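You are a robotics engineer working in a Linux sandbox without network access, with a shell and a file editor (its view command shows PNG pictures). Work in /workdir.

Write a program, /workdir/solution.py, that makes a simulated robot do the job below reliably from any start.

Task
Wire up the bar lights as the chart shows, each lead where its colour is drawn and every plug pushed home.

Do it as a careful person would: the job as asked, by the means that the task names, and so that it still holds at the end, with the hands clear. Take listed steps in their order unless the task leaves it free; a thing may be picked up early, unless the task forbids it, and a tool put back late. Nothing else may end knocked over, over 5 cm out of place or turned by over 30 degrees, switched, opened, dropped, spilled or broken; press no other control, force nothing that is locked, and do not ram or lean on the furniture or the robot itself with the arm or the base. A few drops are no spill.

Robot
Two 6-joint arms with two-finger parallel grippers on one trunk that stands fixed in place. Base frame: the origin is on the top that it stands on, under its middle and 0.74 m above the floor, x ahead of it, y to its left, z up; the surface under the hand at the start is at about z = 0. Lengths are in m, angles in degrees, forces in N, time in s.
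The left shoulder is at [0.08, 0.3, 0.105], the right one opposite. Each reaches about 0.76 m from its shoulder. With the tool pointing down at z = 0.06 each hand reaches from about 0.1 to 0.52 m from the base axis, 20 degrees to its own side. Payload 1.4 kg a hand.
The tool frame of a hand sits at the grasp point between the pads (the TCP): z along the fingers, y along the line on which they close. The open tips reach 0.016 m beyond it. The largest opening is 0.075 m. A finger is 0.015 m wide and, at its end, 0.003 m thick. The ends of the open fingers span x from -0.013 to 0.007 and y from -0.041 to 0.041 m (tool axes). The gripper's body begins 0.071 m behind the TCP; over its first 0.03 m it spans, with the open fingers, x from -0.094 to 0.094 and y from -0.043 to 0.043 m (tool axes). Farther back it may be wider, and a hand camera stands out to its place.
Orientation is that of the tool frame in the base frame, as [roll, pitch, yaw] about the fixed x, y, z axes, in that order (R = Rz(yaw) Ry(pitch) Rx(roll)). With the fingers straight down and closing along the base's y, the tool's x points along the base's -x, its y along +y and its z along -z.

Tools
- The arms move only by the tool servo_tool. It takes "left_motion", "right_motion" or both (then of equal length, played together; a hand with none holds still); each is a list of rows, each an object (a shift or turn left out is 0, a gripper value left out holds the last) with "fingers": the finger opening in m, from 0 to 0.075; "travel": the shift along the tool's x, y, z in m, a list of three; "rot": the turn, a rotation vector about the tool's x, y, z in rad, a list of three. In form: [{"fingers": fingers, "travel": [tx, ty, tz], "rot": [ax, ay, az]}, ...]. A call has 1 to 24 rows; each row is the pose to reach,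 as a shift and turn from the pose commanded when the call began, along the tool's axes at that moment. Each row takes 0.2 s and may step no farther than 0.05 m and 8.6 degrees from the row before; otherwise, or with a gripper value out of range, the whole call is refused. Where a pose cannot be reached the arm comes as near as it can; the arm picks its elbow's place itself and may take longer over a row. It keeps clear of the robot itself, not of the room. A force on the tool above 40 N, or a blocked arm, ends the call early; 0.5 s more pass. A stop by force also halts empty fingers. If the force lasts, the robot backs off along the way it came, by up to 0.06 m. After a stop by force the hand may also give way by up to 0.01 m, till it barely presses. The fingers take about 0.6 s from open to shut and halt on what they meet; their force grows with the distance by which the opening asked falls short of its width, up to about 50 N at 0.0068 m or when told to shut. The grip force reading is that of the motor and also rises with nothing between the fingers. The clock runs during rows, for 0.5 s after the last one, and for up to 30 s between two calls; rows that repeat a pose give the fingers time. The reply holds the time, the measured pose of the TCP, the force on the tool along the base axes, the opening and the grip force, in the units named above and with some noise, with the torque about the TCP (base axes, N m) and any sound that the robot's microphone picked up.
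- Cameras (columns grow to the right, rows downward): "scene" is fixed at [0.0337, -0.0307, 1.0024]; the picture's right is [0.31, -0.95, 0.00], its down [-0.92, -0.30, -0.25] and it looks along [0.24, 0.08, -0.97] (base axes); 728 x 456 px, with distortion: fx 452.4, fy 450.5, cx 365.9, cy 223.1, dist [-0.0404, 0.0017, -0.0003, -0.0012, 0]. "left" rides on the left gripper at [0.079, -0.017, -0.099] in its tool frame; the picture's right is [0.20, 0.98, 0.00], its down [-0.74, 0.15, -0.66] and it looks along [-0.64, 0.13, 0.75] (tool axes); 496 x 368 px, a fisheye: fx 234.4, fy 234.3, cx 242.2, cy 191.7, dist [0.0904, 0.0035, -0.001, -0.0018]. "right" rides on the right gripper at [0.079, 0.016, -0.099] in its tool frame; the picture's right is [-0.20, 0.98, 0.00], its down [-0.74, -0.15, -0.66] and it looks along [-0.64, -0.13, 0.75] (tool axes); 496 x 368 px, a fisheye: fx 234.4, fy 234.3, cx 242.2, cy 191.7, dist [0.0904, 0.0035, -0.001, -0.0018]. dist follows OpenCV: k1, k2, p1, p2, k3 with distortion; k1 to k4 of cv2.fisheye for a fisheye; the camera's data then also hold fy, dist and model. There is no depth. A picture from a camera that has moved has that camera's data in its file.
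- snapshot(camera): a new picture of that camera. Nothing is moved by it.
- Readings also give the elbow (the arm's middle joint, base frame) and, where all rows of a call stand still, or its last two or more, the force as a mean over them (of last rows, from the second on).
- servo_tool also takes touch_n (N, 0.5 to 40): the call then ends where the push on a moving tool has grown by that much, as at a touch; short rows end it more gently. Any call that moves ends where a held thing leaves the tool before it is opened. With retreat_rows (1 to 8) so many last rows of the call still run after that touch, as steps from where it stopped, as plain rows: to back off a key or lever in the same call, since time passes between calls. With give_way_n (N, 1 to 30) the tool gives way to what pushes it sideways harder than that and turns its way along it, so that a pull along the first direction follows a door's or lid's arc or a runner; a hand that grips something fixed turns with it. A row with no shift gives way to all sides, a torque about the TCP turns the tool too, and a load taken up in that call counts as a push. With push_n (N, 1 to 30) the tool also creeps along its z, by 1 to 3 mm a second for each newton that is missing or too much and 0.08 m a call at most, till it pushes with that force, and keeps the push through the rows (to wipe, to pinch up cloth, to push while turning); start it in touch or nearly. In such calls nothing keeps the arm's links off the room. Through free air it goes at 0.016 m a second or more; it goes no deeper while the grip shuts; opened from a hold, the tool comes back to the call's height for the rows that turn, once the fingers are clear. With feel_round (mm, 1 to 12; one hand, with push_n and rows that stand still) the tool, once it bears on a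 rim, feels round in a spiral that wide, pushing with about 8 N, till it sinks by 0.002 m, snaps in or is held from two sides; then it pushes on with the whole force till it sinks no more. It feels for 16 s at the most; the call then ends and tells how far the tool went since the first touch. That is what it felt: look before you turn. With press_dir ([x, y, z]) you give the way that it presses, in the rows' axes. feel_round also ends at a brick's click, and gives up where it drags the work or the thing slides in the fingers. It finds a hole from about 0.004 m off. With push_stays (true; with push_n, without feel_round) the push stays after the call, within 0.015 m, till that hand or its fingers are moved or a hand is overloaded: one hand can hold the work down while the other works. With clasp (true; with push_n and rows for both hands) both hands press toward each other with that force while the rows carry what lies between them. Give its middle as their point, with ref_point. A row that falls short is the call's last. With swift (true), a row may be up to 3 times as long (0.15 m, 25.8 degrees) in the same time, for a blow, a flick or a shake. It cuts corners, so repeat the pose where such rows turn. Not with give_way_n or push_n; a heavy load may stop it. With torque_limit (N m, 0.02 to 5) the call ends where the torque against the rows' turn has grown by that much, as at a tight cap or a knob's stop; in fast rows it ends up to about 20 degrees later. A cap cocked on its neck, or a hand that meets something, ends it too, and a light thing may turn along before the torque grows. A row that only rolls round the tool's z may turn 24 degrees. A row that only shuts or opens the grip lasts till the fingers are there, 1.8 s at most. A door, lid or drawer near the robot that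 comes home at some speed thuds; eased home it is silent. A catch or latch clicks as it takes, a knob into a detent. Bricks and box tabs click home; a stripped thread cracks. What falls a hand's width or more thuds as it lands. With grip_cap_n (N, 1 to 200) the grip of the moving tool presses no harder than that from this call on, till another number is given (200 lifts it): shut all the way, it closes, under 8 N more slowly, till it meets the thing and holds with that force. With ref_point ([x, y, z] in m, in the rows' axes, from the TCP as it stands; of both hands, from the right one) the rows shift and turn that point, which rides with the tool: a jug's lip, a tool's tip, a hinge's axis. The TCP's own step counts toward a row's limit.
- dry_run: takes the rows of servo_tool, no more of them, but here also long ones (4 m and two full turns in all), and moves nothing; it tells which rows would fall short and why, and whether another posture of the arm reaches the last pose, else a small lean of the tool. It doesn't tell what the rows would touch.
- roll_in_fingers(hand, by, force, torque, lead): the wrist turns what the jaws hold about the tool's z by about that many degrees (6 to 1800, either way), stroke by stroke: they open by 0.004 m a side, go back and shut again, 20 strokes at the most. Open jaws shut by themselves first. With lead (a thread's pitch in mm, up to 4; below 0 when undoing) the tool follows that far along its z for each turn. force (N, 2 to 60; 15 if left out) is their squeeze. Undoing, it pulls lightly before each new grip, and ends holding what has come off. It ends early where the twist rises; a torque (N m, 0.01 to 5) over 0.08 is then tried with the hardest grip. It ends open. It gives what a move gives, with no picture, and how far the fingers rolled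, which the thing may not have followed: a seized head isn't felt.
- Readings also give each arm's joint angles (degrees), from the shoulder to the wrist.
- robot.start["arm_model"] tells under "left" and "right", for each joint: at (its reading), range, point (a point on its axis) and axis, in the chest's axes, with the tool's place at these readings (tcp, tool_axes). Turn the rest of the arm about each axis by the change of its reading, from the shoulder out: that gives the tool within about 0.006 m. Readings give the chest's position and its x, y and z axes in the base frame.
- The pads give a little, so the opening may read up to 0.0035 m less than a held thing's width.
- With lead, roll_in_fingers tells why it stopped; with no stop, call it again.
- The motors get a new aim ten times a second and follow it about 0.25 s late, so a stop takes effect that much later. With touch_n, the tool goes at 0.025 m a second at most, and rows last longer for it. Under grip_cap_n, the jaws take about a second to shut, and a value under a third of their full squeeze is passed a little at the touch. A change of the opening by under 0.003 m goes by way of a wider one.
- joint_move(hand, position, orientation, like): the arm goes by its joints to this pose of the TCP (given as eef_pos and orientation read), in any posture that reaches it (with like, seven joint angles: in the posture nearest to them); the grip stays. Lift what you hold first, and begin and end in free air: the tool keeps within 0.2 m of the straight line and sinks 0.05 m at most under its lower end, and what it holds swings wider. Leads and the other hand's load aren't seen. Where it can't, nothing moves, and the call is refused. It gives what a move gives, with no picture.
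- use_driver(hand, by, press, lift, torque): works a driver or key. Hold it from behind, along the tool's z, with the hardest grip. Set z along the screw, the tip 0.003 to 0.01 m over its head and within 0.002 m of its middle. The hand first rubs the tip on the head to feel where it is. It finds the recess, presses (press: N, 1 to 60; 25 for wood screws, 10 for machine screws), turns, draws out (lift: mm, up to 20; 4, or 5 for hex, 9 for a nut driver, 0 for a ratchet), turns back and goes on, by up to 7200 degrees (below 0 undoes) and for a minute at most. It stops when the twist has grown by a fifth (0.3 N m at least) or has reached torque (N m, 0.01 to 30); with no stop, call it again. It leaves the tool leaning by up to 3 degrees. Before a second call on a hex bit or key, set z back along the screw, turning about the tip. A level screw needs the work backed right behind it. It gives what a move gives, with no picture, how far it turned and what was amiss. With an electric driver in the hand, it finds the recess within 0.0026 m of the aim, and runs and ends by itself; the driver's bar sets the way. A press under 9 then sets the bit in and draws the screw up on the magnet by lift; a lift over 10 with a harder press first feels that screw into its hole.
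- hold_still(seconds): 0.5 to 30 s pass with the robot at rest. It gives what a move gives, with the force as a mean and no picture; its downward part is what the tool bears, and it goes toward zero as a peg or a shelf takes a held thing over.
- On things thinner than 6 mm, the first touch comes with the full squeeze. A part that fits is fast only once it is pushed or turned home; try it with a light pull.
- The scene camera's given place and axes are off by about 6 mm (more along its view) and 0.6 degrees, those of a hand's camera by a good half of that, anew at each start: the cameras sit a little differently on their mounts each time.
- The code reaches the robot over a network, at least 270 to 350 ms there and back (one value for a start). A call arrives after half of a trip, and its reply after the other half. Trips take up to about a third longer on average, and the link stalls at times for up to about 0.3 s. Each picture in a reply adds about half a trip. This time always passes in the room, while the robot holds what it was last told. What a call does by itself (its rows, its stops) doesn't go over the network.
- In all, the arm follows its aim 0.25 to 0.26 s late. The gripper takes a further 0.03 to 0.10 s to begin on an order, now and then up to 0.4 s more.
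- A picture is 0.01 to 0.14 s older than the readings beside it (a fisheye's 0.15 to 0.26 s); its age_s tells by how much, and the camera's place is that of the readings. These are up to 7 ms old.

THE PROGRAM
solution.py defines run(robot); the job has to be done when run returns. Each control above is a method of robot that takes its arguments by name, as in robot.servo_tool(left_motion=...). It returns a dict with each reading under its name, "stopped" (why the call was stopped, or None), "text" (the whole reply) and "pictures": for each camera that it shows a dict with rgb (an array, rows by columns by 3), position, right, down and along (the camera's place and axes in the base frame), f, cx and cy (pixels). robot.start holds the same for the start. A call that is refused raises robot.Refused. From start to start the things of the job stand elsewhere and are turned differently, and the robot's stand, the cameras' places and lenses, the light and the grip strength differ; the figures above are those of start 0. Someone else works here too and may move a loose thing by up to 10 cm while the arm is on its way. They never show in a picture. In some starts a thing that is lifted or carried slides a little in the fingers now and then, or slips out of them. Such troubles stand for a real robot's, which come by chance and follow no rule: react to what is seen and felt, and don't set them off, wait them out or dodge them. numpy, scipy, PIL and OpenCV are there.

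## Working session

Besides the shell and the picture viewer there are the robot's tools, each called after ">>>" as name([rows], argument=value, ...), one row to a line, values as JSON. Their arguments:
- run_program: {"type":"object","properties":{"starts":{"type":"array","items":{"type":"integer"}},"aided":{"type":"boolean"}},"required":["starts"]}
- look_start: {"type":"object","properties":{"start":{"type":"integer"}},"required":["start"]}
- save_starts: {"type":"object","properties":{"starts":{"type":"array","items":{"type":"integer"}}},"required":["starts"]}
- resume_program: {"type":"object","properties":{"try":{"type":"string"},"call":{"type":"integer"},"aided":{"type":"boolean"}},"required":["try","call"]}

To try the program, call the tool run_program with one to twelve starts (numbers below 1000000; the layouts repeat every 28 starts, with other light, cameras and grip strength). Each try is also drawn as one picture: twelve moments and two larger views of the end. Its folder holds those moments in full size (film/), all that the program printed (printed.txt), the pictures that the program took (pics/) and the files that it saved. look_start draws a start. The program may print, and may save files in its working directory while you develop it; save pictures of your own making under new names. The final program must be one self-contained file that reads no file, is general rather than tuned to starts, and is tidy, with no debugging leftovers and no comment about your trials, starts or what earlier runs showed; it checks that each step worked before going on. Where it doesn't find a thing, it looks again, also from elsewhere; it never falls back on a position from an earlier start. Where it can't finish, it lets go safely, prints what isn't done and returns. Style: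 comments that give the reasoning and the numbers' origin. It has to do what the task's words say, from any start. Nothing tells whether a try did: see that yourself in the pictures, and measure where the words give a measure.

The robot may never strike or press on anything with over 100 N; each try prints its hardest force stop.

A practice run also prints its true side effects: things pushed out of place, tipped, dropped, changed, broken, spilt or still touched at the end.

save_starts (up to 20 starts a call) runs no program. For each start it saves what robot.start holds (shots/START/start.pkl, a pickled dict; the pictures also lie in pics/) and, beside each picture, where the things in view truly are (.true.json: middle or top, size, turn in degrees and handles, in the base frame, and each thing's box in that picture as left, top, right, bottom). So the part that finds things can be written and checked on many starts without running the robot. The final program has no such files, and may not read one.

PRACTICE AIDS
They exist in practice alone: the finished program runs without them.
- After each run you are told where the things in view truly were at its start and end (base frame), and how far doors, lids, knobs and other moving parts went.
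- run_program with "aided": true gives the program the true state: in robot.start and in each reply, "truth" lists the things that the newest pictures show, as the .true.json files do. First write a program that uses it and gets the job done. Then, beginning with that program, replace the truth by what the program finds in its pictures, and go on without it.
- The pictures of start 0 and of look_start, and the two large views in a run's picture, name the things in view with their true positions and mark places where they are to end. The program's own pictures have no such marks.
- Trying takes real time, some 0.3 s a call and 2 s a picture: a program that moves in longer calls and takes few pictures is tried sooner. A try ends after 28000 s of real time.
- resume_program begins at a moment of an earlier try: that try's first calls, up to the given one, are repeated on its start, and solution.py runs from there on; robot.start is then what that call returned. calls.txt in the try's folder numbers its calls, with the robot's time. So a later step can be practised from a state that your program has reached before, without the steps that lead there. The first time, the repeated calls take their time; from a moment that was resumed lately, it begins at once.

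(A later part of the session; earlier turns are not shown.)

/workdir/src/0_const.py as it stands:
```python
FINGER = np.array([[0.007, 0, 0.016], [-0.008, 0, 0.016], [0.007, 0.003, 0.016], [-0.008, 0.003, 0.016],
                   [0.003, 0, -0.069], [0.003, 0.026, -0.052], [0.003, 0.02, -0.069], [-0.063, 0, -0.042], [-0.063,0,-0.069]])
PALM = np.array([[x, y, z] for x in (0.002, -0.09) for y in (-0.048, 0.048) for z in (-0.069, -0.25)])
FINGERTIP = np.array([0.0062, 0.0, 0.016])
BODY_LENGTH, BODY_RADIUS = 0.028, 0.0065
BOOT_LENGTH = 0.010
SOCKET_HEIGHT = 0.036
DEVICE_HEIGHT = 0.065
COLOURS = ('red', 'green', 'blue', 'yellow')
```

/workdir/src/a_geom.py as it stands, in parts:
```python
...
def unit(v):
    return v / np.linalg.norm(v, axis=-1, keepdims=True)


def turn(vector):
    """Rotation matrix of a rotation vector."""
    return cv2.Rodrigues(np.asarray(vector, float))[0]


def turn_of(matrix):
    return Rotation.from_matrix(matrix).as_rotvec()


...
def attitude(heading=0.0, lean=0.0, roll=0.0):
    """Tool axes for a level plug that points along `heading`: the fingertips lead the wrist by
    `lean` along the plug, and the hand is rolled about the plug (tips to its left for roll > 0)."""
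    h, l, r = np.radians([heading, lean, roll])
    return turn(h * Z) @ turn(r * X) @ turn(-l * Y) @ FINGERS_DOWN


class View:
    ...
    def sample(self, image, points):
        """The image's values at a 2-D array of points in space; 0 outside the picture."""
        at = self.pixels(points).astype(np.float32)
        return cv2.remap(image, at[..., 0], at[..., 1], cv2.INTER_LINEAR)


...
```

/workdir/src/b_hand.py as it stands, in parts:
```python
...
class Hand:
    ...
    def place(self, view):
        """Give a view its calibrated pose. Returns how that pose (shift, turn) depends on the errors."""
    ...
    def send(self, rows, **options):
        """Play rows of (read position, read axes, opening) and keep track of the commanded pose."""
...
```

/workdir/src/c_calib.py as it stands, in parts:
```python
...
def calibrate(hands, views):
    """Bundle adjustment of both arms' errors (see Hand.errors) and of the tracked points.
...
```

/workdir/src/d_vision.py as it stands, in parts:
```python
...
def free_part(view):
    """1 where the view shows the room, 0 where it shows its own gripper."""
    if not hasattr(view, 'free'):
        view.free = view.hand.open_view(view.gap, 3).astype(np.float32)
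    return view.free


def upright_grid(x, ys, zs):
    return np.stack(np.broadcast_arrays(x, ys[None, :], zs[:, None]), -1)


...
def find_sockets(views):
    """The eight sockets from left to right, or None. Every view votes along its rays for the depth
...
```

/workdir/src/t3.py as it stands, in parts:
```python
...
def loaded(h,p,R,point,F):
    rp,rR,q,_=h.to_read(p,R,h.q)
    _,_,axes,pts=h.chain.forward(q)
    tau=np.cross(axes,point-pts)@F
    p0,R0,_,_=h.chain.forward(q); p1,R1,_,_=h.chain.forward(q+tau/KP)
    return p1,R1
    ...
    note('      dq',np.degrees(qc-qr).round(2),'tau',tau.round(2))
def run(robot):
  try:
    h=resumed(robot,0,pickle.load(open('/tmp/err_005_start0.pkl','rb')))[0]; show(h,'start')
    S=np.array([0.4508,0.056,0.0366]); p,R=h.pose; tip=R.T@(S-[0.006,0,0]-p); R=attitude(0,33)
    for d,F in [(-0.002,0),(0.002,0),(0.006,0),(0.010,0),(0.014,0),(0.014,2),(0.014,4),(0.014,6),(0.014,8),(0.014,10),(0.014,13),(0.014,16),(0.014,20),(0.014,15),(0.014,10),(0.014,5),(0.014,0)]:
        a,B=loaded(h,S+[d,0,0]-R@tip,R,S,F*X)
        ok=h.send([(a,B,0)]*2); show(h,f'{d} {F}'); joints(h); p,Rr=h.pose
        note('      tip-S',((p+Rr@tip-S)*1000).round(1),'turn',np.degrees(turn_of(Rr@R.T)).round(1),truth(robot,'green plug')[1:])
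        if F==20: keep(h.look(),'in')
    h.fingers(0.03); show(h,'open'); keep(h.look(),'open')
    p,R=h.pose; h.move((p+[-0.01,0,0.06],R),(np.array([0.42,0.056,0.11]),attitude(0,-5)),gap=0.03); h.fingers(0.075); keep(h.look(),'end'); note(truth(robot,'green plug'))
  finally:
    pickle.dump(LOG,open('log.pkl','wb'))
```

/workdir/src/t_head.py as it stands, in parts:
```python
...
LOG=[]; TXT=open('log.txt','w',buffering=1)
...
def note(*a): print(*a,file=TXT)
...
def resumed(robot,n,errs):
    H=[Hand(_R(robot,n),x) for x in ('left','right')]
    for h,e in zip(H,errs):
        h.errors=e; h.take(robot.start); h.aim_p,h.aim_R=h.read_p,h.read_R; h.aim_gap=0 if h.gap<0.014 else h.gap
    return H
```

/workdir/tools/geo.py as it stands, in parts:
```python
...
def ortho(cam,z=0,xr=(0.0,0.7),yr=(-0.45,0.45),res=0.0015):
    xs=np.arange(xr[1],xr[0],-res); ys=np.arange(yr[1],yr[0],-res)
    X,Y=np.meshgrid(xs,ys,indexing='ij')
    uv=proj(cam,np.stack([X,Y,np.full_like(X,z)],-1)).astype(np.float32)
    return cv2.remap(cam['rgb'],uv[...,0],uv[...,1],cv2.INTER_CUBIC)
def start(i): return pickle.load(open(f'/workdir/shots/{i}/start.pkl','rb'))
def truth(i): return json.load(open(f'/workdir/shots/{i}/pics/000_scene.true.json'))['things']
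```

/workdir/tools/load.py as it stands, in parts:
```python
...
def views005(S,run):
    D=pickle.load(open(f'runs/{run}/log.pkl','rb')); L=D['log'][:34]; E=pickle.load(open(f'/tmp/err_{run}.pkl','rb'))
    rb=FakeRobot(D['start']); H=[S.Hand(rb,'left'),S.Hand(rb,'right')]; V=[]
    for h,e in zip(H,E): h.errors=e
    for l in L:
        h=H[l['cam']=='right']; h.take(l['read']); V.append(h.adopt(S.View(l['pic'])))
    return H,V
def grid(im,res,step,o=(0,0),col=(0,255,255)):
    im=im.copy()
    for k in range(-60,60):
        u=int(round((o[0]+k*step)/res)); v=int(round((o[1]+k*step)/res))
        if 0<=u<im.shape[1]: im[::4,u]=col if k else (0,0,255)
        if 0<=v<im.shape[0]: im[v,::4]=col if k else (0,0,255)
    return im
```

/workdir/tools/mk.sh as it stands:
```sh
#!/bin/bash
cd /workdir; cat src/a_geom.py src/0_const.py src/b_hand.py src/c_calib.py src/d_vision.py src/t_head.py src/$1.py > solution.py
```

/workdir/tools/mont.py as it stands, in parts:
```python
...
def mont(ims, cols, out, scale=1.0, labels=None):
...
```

View /workdir/v/a.png

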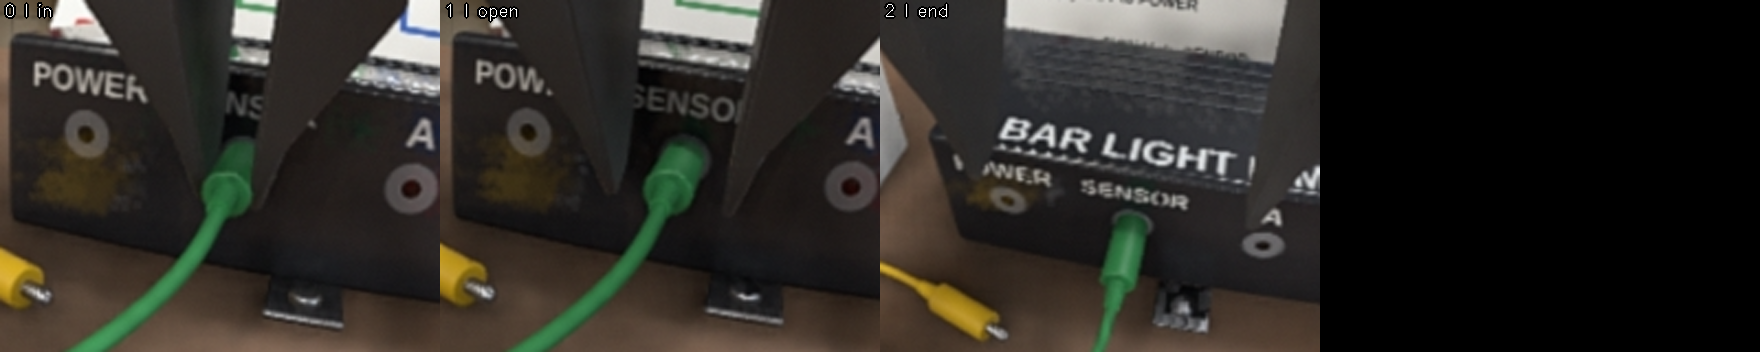

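```bash
cd /workdir; python3 - <<'EOF'
s=open('src/t3.py').read(); s=s[:s.index('def run')]
s+='''def run(robot):
  try:
    h=resumed(robot,0,pickle.load(open('/tmp/err_005_start0.pkl','rb')))[0]
    S=np.array([0.4508,0.056,0.0366]); p,R=h.pose; tip=R.T@(S-[0.006,0,0]-p); R=attitude(0,33); S=S+[0,0.0005,0.001]
    def at(): p,Rr=h.pose; return (p+Rr@tip-S)
    for oy,oz in [(0,0),(1.5,0),(-1.5,0),(0,1.5),(0,-1.5),(2.5,0),(-2.5,0),(0,2.5),(0,-2.5),(3.5,0),(-3.5,0),(0,3.5),(0,-3.5)]:
        o=np.array([0,oy,oz])/1000; lag=np.zeros(3); tr=[]
        for d in (-0.016,-0.011,-0.007,-0.004,-0.001):
            a,B=loaded(h,S+o+[d,0,0]-R@tip+lag,R,S,0*X); h.send([(a,B,0)]*(2 if d<-0.015 else 1))
            if d>-0.015: lag=lag+(0.9 if d<-0.01 else 0.5)*(o+[d,0,0]-at())
            tr.append((at()*1000).round(1))
        for d,F in [(0.003,0),(0.006,3),(0.008,6)]:
            a,B=loaded(h,S+o+[d,0,0]-R@tip+lag,R,S,F*X); h.send([(a,B,0)]*2); tr.append((at()*1000).round(1))
        note((oy,oz),*tr[2:],h.force,[k for k in h.reply if 'heard' in k])
        for F in (0,-3,-6):
            a,B=loaded(h,S+o+[-0.008,0,0]-R@tip,R,S,F*X); h.send([(a,B,0)]*2)
            if at()[0]<-0.002: break
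  finally:
    pickle.dump(LOG,open('log.pkl','wb'))
'''
open('src/t4.py','w').write(s)
EOF
tools/mk.sh t4
```

```text
(no output)
```

>>> resume_program(try="007_start0", call=30)

```text
start 0: the program crashed; ended at 45 s after 9 calls; force stops 0; side effects: bl green lead b is still touched; picture: runs/010_start0/film.png
truly, at the start (base frame, m): red lead middle [0.38, -0.183, 0.002]; red plug middle [0.317, -0.052, 0.007], turned -176.0 degrees; red plug middle [0.356, -0.028, 0.007], turned 95.0 degrees; green lead middle [0.226, 0.167, 0.002]; green plug middle [0.238, 0.012, 0.007], turned -180.0 degrees; green plug middle [0.283, 0.022, 0.007], turned 18.0 degrees; yellow lead middle [0.393, 0.276, 0.002]; yellow plug middle [0.368, 0.132, 0.007], turned 150.0 degrees; yellow plug middle [0.413, 0.12, 0.007], turned 112.0 degrees; blue lead middle [0.221, -0.208, 0.002]; blue plug middle [0.184, -0.058, 0.007], turned 177.0 degrees; blue plug middle [0.23, -0.054, 0.007], turned 12.0 degrees; wiring chart middle [0.678, 0.002, 0.133], turned -89.0 degrees
truly, at the end (base frame, m): red lead middle [0.38, -0.183, 0.002]; red plug middle [0.317, -0.052, 0.007], turned -176.0 degrees; red plug middle [0.356, -0.028, 0.007], turned 95.0 degrees; green lead middle [0.274, 0.144, 0.009]; green plug middle [0.239, 0.005, 0.007], turned -161.0 degrees; green plug middle [0.432, 0.056, 0.04], turned 97.0 degrees; yellow lead middle [0.393, 0.276, 0.002]; yellow plug middle [0.368, 0.132, 0.007], turned 150.0 degrees; yellow plug middle [0.413, 0.12, 0.007], turned 112.0 degrees; blue lead middle [0.221, -0.208, 0.002]; blue plug middle [0.184, -0.058, 0.007], turned 177.0 degrees; blue plug middle [0.23, -0.054, 0.007], turned 12.0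 degrees; wiring chart middle [0.678, 0.002, 0.133], turned -89.0 degrees
Traceback (most recent call last):
  File "solution.py", line 690, in run
    a,B=loaded(h,S+o+[-0.008,0,0]-R@tip,R,S,F*X); h.send([(a,B,0)]*2)
                                                  ~~~~~~^^^^^^^^^^^^^
  File "solution.py", line 258, in send
    reply = self.robot.servo_tool(**{f'{self.name}_motion': motion}, **options)
Refused: row 1 steps farther than a row can; nothing moved
```

```bash
cd /workdir; cat runs/010*/log.txt | cut -c1-230
```

```text
(0, 0) [-7.2  1.5 -0.1] [-4.1 -0.1  0.7] [-2.5  0.3 -1.6] [ 2.  -0.4 -0.6] [7.  1.5 0.2] [11.   1.5  0.7] [-7.3  2.1 -1.1] []
```

```bash
cd /workdir; python3 - <<'EOF'
s=open('src/t4.py').read()
s=s.replace("def run(robot):","""def glide(h,p,R,n=1):
    sw=turn_of(h.aim_R.T@R); c=max(n,int(max(np.linalg.norm(p-h.aim_p)/0.02,np.degrees(np.linalg.norm(sw))/5))+1)
    h.send([(h.aim_p+(p-h.aim_p)*k/c,h.aim_R@turn(sw*k/c),0) for k in range(1,c+1)])
def run(robot):""")
s=s.replace("h.send([(a,B,0)]*(2 if d<-0.015 else 1))","glide(h,a,B,2)").replace("h.send([(a,B,0)]*2)","glide(h,a,B,2)")
open('src/t4.py','w').write(s)
EOF
tools/mk.sh t4
```

```text
(no output)
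```

>>> resume_program(try="007_start0", call=30)

```text
start 0: the program ran to its end; ended at 185 s after 117 calls; force stops 0; side effects: bl green lead b is still touched; picture: runs/011_start0/film.png
truly, at the start (base frame, m): red lead middle [0.38, -0.183, 0.002]; red plug middle [0.317, -0.052, 0.007], turned -176.0 degrees; red plug middle [0.356, -0.028, 0.007], turned 95.0 degrees; green lead middle [0.226, 0.167, 0.002]; green plug middle [0.238, 0.012, 0.007], turned -180.0 degrees; green plug middle [0.283, 0.022, 0.007], turned 18.0 degrees; yellow lead middle [0.393, 0.276, 0.002]; yellow plug middle [0.368, 0.132, 0.007], turned 150.0 degrees; yellow plug middle [0.413, 0.12, 0.007], turned 112.0 degrees; blue lead middle [0.221, -0.208, 0.002]; blue plug middle [0.184, -0.058, 0.007], turned 177.0 degrees; blue plug middle [0.23, -0.054, 0.007], turned 12.0 degrees; wiring chart middle [0.678, 0.002, 0.133], turned -89.0 degrees
truly, at the end (base frame, m): red lead middle [0.38, -0.183, 0.002]; red plug middle [0.317, -0.052, 0.007], turned -176.0 degrees; red plug middle [0.356, -0.028, 0.007], turned 95.0 degrees; green lead middle [0.27, 0.146, 0.008]; green plug middle [0.238, 0.005, 0.007], turned -160.0 degrees; green plug middle [0.414, 0.058, 0.036], turned 85.0 degrees; yellow lead middle [0.393, 0.276, 0.002]; yellow plug middle [0.368, 0.132, 0.007], turned 150.0 degrees; yellow plug middle [0.413, 0.12, 0.007], turned 112.0 degrees; blue lead middle [0.221, -0.208, 0.002]; blue plug middle [0.184, -0.058, 0.007], turned 177.0 degrees; blue plug middle [0.23, -0.054, 0.007], turned 12.0 degrees; wiring chart middle [0.678, 0.002, 0.133], turned -89.0 degrees
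```

```bash
cd /workdir; cat runs/011*/log.txt | cut -c1-230
```

```text
(0, 0) [-6.7 -0.   1. ] [-4.6  1.1 -0.7] [-2.3 -0.7  0.1] [ 2.6  0.2 -0.7] [6.3 1.3 0.7] [11.1  1.4  0.6] [-9.5  2.3 -2.5] []
(1.5, 0) [-8.4  2.5 -0.4] [-4.   1.9 -0.1] [-1.8  2.  -0.5] [ 3.3  1.7 -0.1] [6.5 1.5 0.3] [11.1  1.7  0.6] [-11.    3.7  -3. ] []
(-1.5, 0) [-7.5 -0.9  0.4] [-4.9 -0.9 -1.1] [-0.9 -2.2  0.7] [ 1.4 -1.8 -0.4] [ 2.7 -1.6  0.3] [ 3.7 -1.7  0.8] [-4.3 -1.7  1.2] []
(0, 1.5) [-7.5  1.2  1.7] [-2.8  0.6  3. ] [-1.6  0.5  1.4] [2.4 0.6 1. ] [6.4 1.5 0.4] [11.1  1.6  0.7] [-8.2  2.  -2. ] []
(0, -1.5) [-7.4  0.6 -2.9] [-3.5  0.4 -1.4] [-0.4  0.7 -0.4] [ 2.  -0.4 -1.1] [7.  1.3 0.4] [10.9  1.6  0.7] [-9.5  2.3 -0.7] []
(2.5, 0) [-8.6  2.5  0.7] [-3.4  2.8  0.9] [-1.1  1.9  0.4] [3. 2. 0.] [7.  1.5 0.1] [10.9  1.5  0.4] [-10.5   5.1  -2.8] []
(-2.5, 0) [-6.9 -2.2  0.2] [-3.9 -2.2  0.6] [-0.5 -2.6  0.4] [ 1.5 -3.1 -0.5] [ 2.4 -3.  -0.2] [ 3.3 -2.6  0. ] [-11.4   4.9  -2.6] []
(0, 2.5) [-7.2 -0.4  3.4] [-4.1  1.   2.8] [-1.   0.1  2.2] [2.4 0.6 0.9] [6.3 1.3 0.3] [10.8  1.3  0.8] [-10.    4.   -2.8] []
(0, -2.5) [-7.3 -0.7 -2.4] [-3.3 -0.7 -0.7] [-1.4 -0.  -2.5] [ 1.5  0.8 -4.3] [ 2.5  1.  -4. ] [ 3.5  1.  -3.6] [-10.7   2.6  -0.9] []
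(3.5, 0) [-7.5  3.7  0.8] [-4.7  4.3 -0.3] [-0.7  4.3 -0.1] [ 2.   2.7 -0.1] [6.4 1.5 0.4] [10.6  1.6  0.4] [-11.1   4.2  -2.8] []
(-3.5, 0) [-9.1 -3.  -0.2] [-3.9 -3.3  0.2] [-0.7 -3.9  0.6] [ 1.7 -3.3 -0.6] [ 2.5 -3.5 -0.7] [ 3.5 -3.2 -0.1] [-6.5 -0.7  1.6] []
(0, 3.5) [-9.1  0.8  2.7] [-3.7  0.4  3.2] [-0.8  0.1  4.5] [1.7 0.8 2.3] [5.1 1.6 0.8] [10.7  1.6  0.7] [-7.1  1.6 -3. ] []
(0, -3.5) [-7.7  1.1 -4. ] [-4.  -0.  -2.3] [-0.1  0.2 -2.5] [ 1.5  0.5 -4.1] [ 2.3  0.6 -3.3] [ 3.1  0.8 -3.2] [-6.5 -0.5  1.2] []
```

```bash
cd /workdir; stat -c '%w %y %n' runs/011*/log.txt runs/011*/film.png runs/009*/log.txt runs/009*/film.png runs/005*/film.png runs/005*/log.pkl runs/005*/calls.txt; tail -1 runs/005_start0/calls.txt; python3 -c "
import json,glob
for t in json.load(open(glob.glob('/workdir/shots/1/**/*scene*.true.json',recursive=True)[0]))['things']: print(t)
" | cut -c1-400 | head -5; cat tools/geo.py | head -40
```

```text
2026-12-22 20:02:52.974062330 +0000 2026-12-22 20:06:05.518053683 +0000 runs/011_start0/log.txt
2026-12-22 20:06:29.330052613 +0000 1970-01-01 00:00:00.000000000 +0000 runs/011_start0/film.png
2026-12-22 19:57:04.690077971 +0000 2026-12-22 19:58:05.858075224 +0000 runs/009_start0/log.txt
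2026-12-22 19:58:14.630074830 +0000 1970-01-01 00:00:00.000000000 +0000 runs/009_start0/film.png
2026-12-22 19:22:47.378170362 +0000 1970-01-01 00:00:00.000000000 +0000 runs/005_start0/film.png
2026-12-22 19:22:47.878170340 +0000 1970-01-01 00:00:00.000000000 +0000 runs/005_start1/film.png
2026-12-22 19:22:39.290170726 +0000 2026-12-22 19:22:39.358170723 +0000 runs/005_start0/log.pkl
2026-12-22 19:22:40.290170681 +0000 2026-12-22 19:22:40.314170680 +0000 runs/005_start1/log.pkl
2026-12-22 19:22:47.378170362 +0000 1970-01-01 00:00:00.000000000 +0000 runs/005_start0/calls.txt
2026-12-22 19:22:47.882170340 +0000 1970-01-01 00:00:00.000000000 +0000 runs/005_start1/calls.txt
77 85.7 s snapshot
{'name': 'red lead', 'centre': [0.381, -0.338, 0.002], 'corners': [[0.402, -0.23, 0.006], [0.325, -0.437, 0.002], [0.353, -0.447, 0.002], [0.445, -0.215, 0.006]], 'top_z': 0.006, 'box': [317, 63, 416, 127]}
{'name': 'red plug', 'centre': [0.395, -0.209, 0.007], 'size': [0.013, 0.013, 0.048], 'yaw': 172.0, 'tilt': 90, 'foot_top_z': [0.0, 0.013], 'box': [331, 127, 339, 147]}
{'name': 'red plug', 'centre': [0.438, -0.194, 0.007], 'size': [0.013, 0.013, 0.048], 'yaw': 37.0, 'tilt': 90, 'foot_top_z': [0.0, 0.013], 'box': [310, 122, 319, 142]}
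{'name': 'green lead', 'centre': [0.34, 0.149, 0.002], 'corners': [[0.386, 0.253, 0.002], [0.251, 0.051, 0.006], [0.288, 0.03, 0.006], [0.416, 0.236, 0.002]], 'top_z': 0.006, 'box': [209, 252, 324, 319]}
{'name': 'green plug', 'centre': [0.237, 0.031, 0.007], 'size': [0.013, 0.013, 0.052], 'yaw': 139.0, 'tilt': 90, 'foot_top_z': [0.0, 0.013], 'box': [323, 261, 346, 272]}
import numpy as np, cv2, pickle, json
def proj(cam,P):
    P=np.asarray(P,float); sh=P.shape[:-1]; d=P.reshape(-1,3)-np.asarray(cam['position'])
    x=d@np.asarray(cam['right']); y=d@np.asarray(cam['down']); z=d@np.asarray(cam['along'])
    k=cam['dist']
    if cam['model']=='fisheye':
        r=np.hypot(x,y)+1e-12; th=np.arctan2(r,z); t2=th*th
        td=th*(1+k[0]*t2+k[1]*t2**2+k[2]*t2**3+k[3]*t2**4)
        u=td*x/r; v=td*y/r
    else:
        a=x/z;b=y/z;r2=a*a+b*b; g=1+k[0]*r2+k[1]*r2*r2+k[4]*r2**3
        u=a*g+2*k[2]*a*b+k[3]*(r2+2*a*a); v=b*g+k[2]*(r2+2*b*b)+2*k[3]*a*b
    return np.stack([u*cam['f']+cam['cx'],v*cam['fy']+cam['cy']],-1).reshape(sh+(2,))
def rays(cam,uv):
    uv=np.asarray(uv,float).reshape(-1,1,2)
    K=np.array([[cam['f'],0,cam['cx']],[0,cam['fy'],cam['cy']],[0,0,1]])
    if cam['model']=='fisheye': n=cv2.fisheye.undistortPoints(uv,K,np.asarray(cam['dist'],float))
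    else: n=cv2.undistortPoints(uv,K,np.asarray(cam['dist'],float))
    n=n.reshape(-1,2)
    d=n[:,:1]*np.asarray(cam['right'])+n[:,1:]*np.asarray(cam['down'])+np.asarray(cam['along'])
    return d/np.linalg.norm(d,axis=1,keepdims=True)
def onz(cam,uv,z):
    d=rays(cam,uv); p=np.asarray(cam['position']); return p+d*((z-p[2])/d[:,2])[:,None]
def ortho(cam,z=0,xr=(0.0,0.7),yr=(-0.45,0.45),res=0.0015):
    xs=np.arange(xr[1],xr[0],-res); ys=np.arange(yr[1],yr[0],-res)
    X,Y=np.meshgrid(xs,ys,indexing='ij')
    uv=proj(cam,np.stack([X,Y,np.full_like(X,z)],-1)).astype(np.float32)
    return cv2.remap(cam['rgb'],uv[...,0],uv[...,1],cv2.INTER_CUBIC)
def start(i): return pickle.load(open(f'/workdir/shots/{i}/start.pkl','rb'))
def truth(i): return json.load(open(f'/workdir/shots/{i}/pics/000_scene.true.json'))['things']
```

```bash
cd /workdir; cat > /tmp/a.py <<'EOF'
import sys; sys.path.insert(0,'/workdir/tools')
from pnp import *
import time
for run in ('005_start0','005_start1'):
  for k,k1 in ((1,0),(0.994,0),(1.006,0),(1,0.01),(1,-0.01)):
    H,V=views005(S,run)
    for v in V: v.focal=v.focal*k; v.dist=v.dist+[k1,0,0,0]
    for h in H: h.lens.focal=h.lens.focal*k; h.lens.dist=h.lens.dist+[k1,0,0,0]; h.errors=h.errors*0
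    W=V[::2]
    sh=S.calibrate(H,W)
    for v in V: v.hand.place(v)
    s=S.find_sockets(V)
    print(run,k,k1,round(sh,3),None if s is None else ((s[:,0]*1000).round(1),(s[:,2]*1000).round(1),round((s[0,1]-s[7,1])*1000,1)))
EOF
time python3 /tmp/a.py
```

```text
005_start0 1 0 0.868 (array([448.6, 449.2, 450.9, 451.3, 451.4, 451.4, 450.8, 451. ]), array([38.4, 37.8, 36.8, 36.7, 37. , 36.9, 37.5, 38.3]), np.float64(640.6))
005_start0 0.994 0 0.864 (array([449.1, 449.5, 451.2, 451.5, 451.4, 451.5, 450.9, 451. ]), array([38.9, 38.3, 37.3, 37.2, 37.5, 37.4, 37.9, 38.9]), np.float64(643.0))
005_start0 1.006 0 0.853 (array([447.7, 448.5, 450.4, 451. , 451.4, 451.3, 450.8, 451.3]), array([38. , 37.6, 36.6, 36.4, 36.5, 36.5, 37. , 37.7]), np.float64(637.9))
005_start0 1 0.01 0.845 (array([447.1, 448. , 450.1, 450.7, 451.5, 451. , 450.1, 450. ]), array([37.7, 37.5, 36.3, 35.9, 35.9, 36. , 36.7, 37.4]), np.float64(635.8))
005_start0 1 -0.01 0.852 (array([449.7, 450. , 451.5, 451.8, 451.2, 451.9, 451.5, 452.1]), array([39.3, 38.4, 37.6, 37.6, 38.1, 37.8, 38.3, 39.3]), np.float64(645.0))
005_start1 1 0 0.874 (array([448.7, 450.1, 451.7, 452.2, 452. , 451.9, 452.4, 452.4]), array([37. , 36.8, 36.9, 36.6, 36.9, 37.2, 38. , 38.2]), np.float64(643.1))
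005_start1 0.994 0 0.867 (array([448.9, 450.1, 451.1, 451.8, 451.6, 451.4, 451.5, 451.2]), array([37.3, 37.2, 37.4, 37.1, 37.3, 37.7, 38.5, 38.9]), np.float64(643.4))
005_start1 1.006 0 0.861 (array([448.6, 450.1, 452.2, 452.6, 452.4, 452.3, 453.2, 453.5]), array([36.6, 36.4, 36.4, 36.2, 36.5, 36.9, 37.5, 37.5]), np.float64(642.0))
005_start1 1 0.01 0.869 (array([448.3, 450.1, 452.7, 452.7, 452.4, 452. , 452.6, 453.7]), array([36.4, 36.2, 36. , 35.9, 36.2, 36.9, 37.6, 37.2]), np.float64(641.6))
005_start1 1 -0.01 0.868 (array([449.6, 450.6, 451. , 451.9, 451.8, 451.9, 452.1, 450.9]), array([37.7, 37.6, 38. , 37.6, 37.7, 37.9, 38.6, 39.4]), np.float64(644.0))
real	2m19.038s
user	2m39.397s
sys	0m4.577s
```

```bash
cd /workdir; cat > tools/lay.py <<'EOF'
import sys; sys.path.insert(0,'/workdir/tools')
from geo import *
def layout(i):
    T=truth(i); out={}
    for col in ('red','green','blue','yellow'):
        L=[t for t in T if t['name']==col+' lead']; P=[np.array(t['centre']) for t in T if t['name']==col+' plug']
        if not L: continue
        C=np.array(L[0]['corners']); pl=[]
        for p in P:
            c=C[np.argmin(np.linalg.norm(C-p,axis=1))]; pl.append((p,np.degrees(np.arctan2(p[1]-c[1],p[0]-c[0]))))
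        out[col]=(pl,C)
    return out
if __name__=='__main__':
    from mont import mont
    ims=[]; BGR=dict(red=(0,0,230),green=(0,170,0),blue=(230,80,0),yellow=(0,190,230))
    for i in range(28):
        im=np.full((170,400,3),255,np.uint8); f=lambda p:(int(200-p[1]*400),int(170-(p[0]-0.08)*400))
        cv2.line(im,f([0.451,.5]),f([0.451,-.5]),(0,0,0),1)
        for col,(pl,C) in layout(i).items():
            cv2.polylines(im,[np.array([f(c) for c in C])],False,BGR[col],1)
            for p,h in pl:
                a=np.array([np.cos(np.radians(h)),np.sin(np.radians(h)),0]); cv2.line(im,f(p-a*.014),f(p+a*.014),BGR[col],4)
        ims.append(im)
    mont(ims,4,'/workdir/v/a.png',1,[str(i) for i in range(28)])
EOF
python3 tools/lay.py
```

```text
(no output)
```

View /workdir/v/a.png

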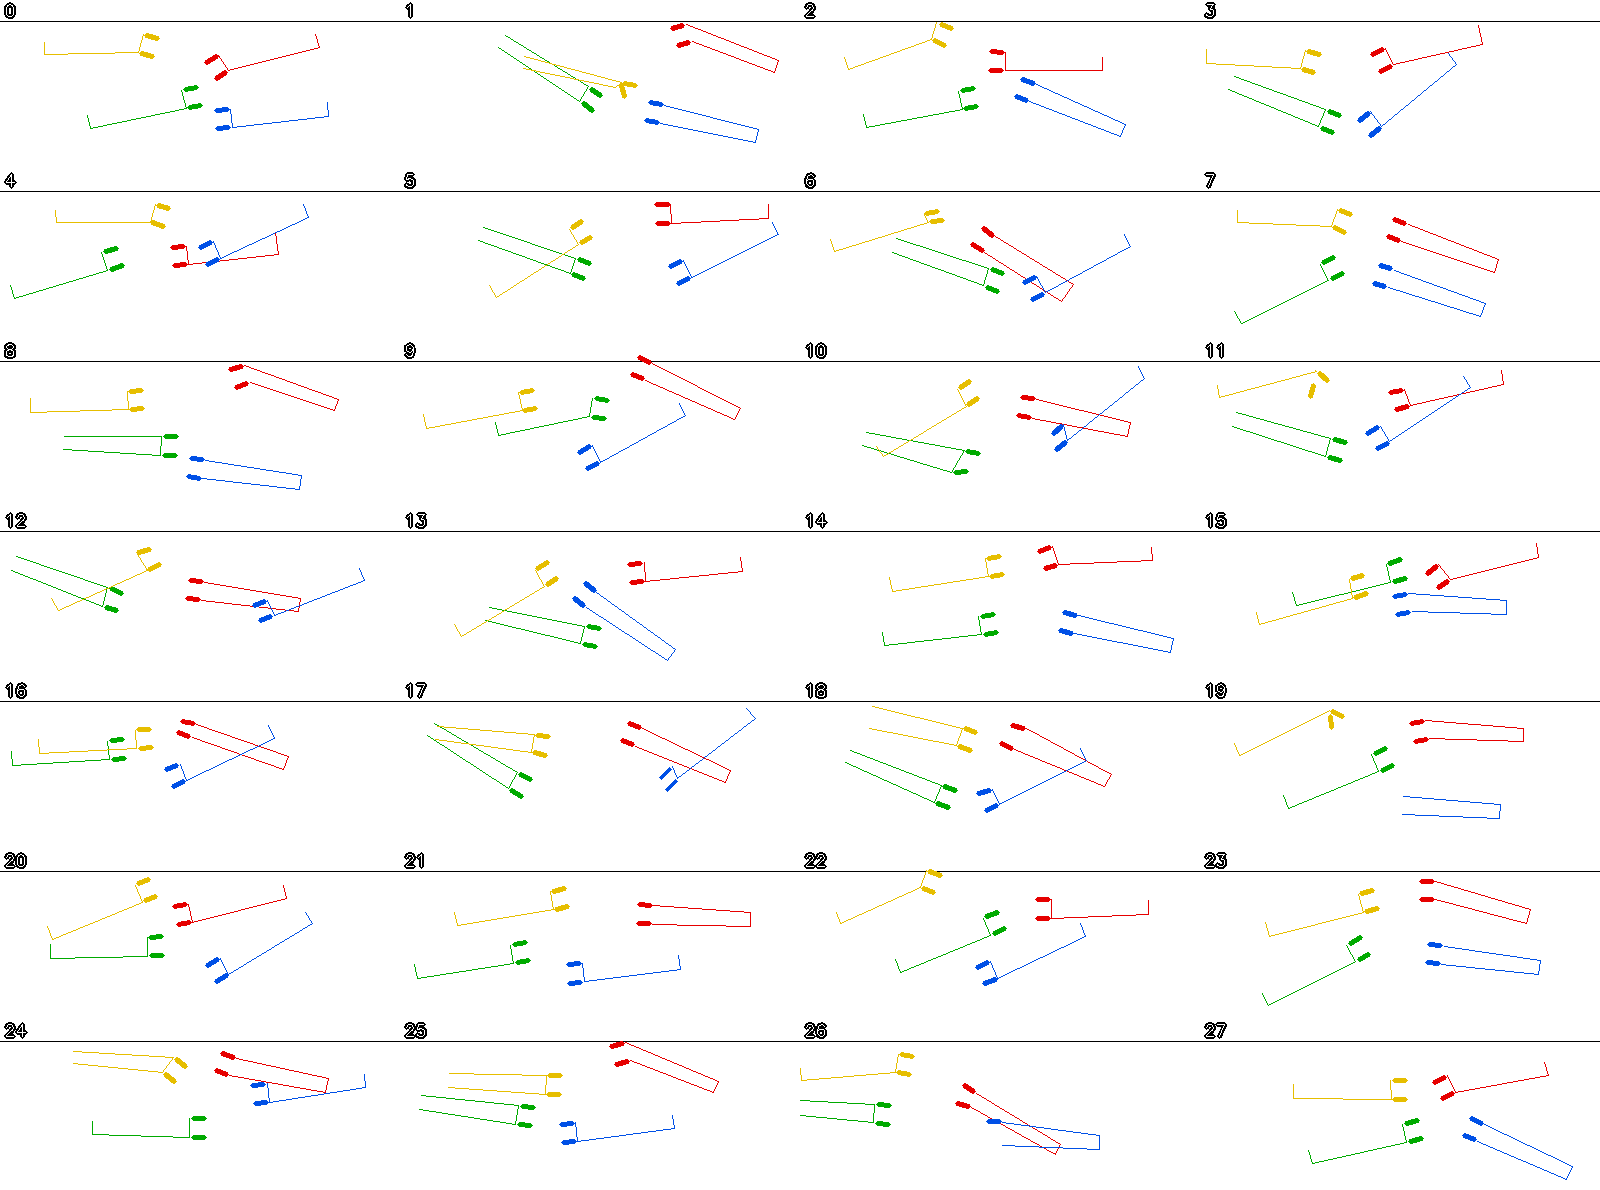

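```bash
cd /workdir; cat > /tmp/a.py <<'EOF'
import sys; sys.path.insert(0,'/workdir/tools')
from pnp import *
import geo, lay
H,V=views005(S,'005_start0')
ys=np.arange(0.42,-0.38,-0.0005); zs=np.arange(0.1,-0.01,-0.0005); G=S.upright_grid(0.451,ys,zs)
acc=[];
for v in V:
    w=v.sample(S.free_part(v),G)*(np.linalg.norm(G-v.p,axis=-1)<0.3)*(S.unit(G-v.p)[...,0]>0.5)
    im=v.sample(v.rgb.astype(np.float32),G); im[w<0.9]=np.nan; acc.append(im)
im=np.nan_to_num(np.nanmedian(acc,0)).astype(np.uint8)[...,::-1]
im=grid(im,0.0005,0.02,(0.42,0.1))
ims=[]
for i in (1,2,8,9,22,25,11,19):
    c=geo.start(i)['pictures']['scene']; L=lay.layout(i); p=max([p for pl,_ in L.values() for p,h in pl],key=lambda p:p[0]); print(i,p)
    ims.append(geo.ortho(c,0.007,(0.36,0.56),(p[1]-0.1,p[1]+0.1),0.0005)[:400,:400,::-1])
cv2.imwrite('v/a.png',np.vstack([im[:,:1600],np.hstack(ims[:4]),np.hstack(ims[4:])]))
EOF
python3 /tmp/a.py 2>/dev/null
```

```text
1 [ 0.438 -0.194  0.007]
2 [0.439 0.134 0.007]
8 [ 0.435 -0.09   0.007]
9 [ 0.455 -0.112  0.007]
22 [0.447 0.163 0.007]
25 [ 0.442 -0.042  0.007]
11 [0.413 0.191 0.007]
19 [0.42  0.156 0.007]
```

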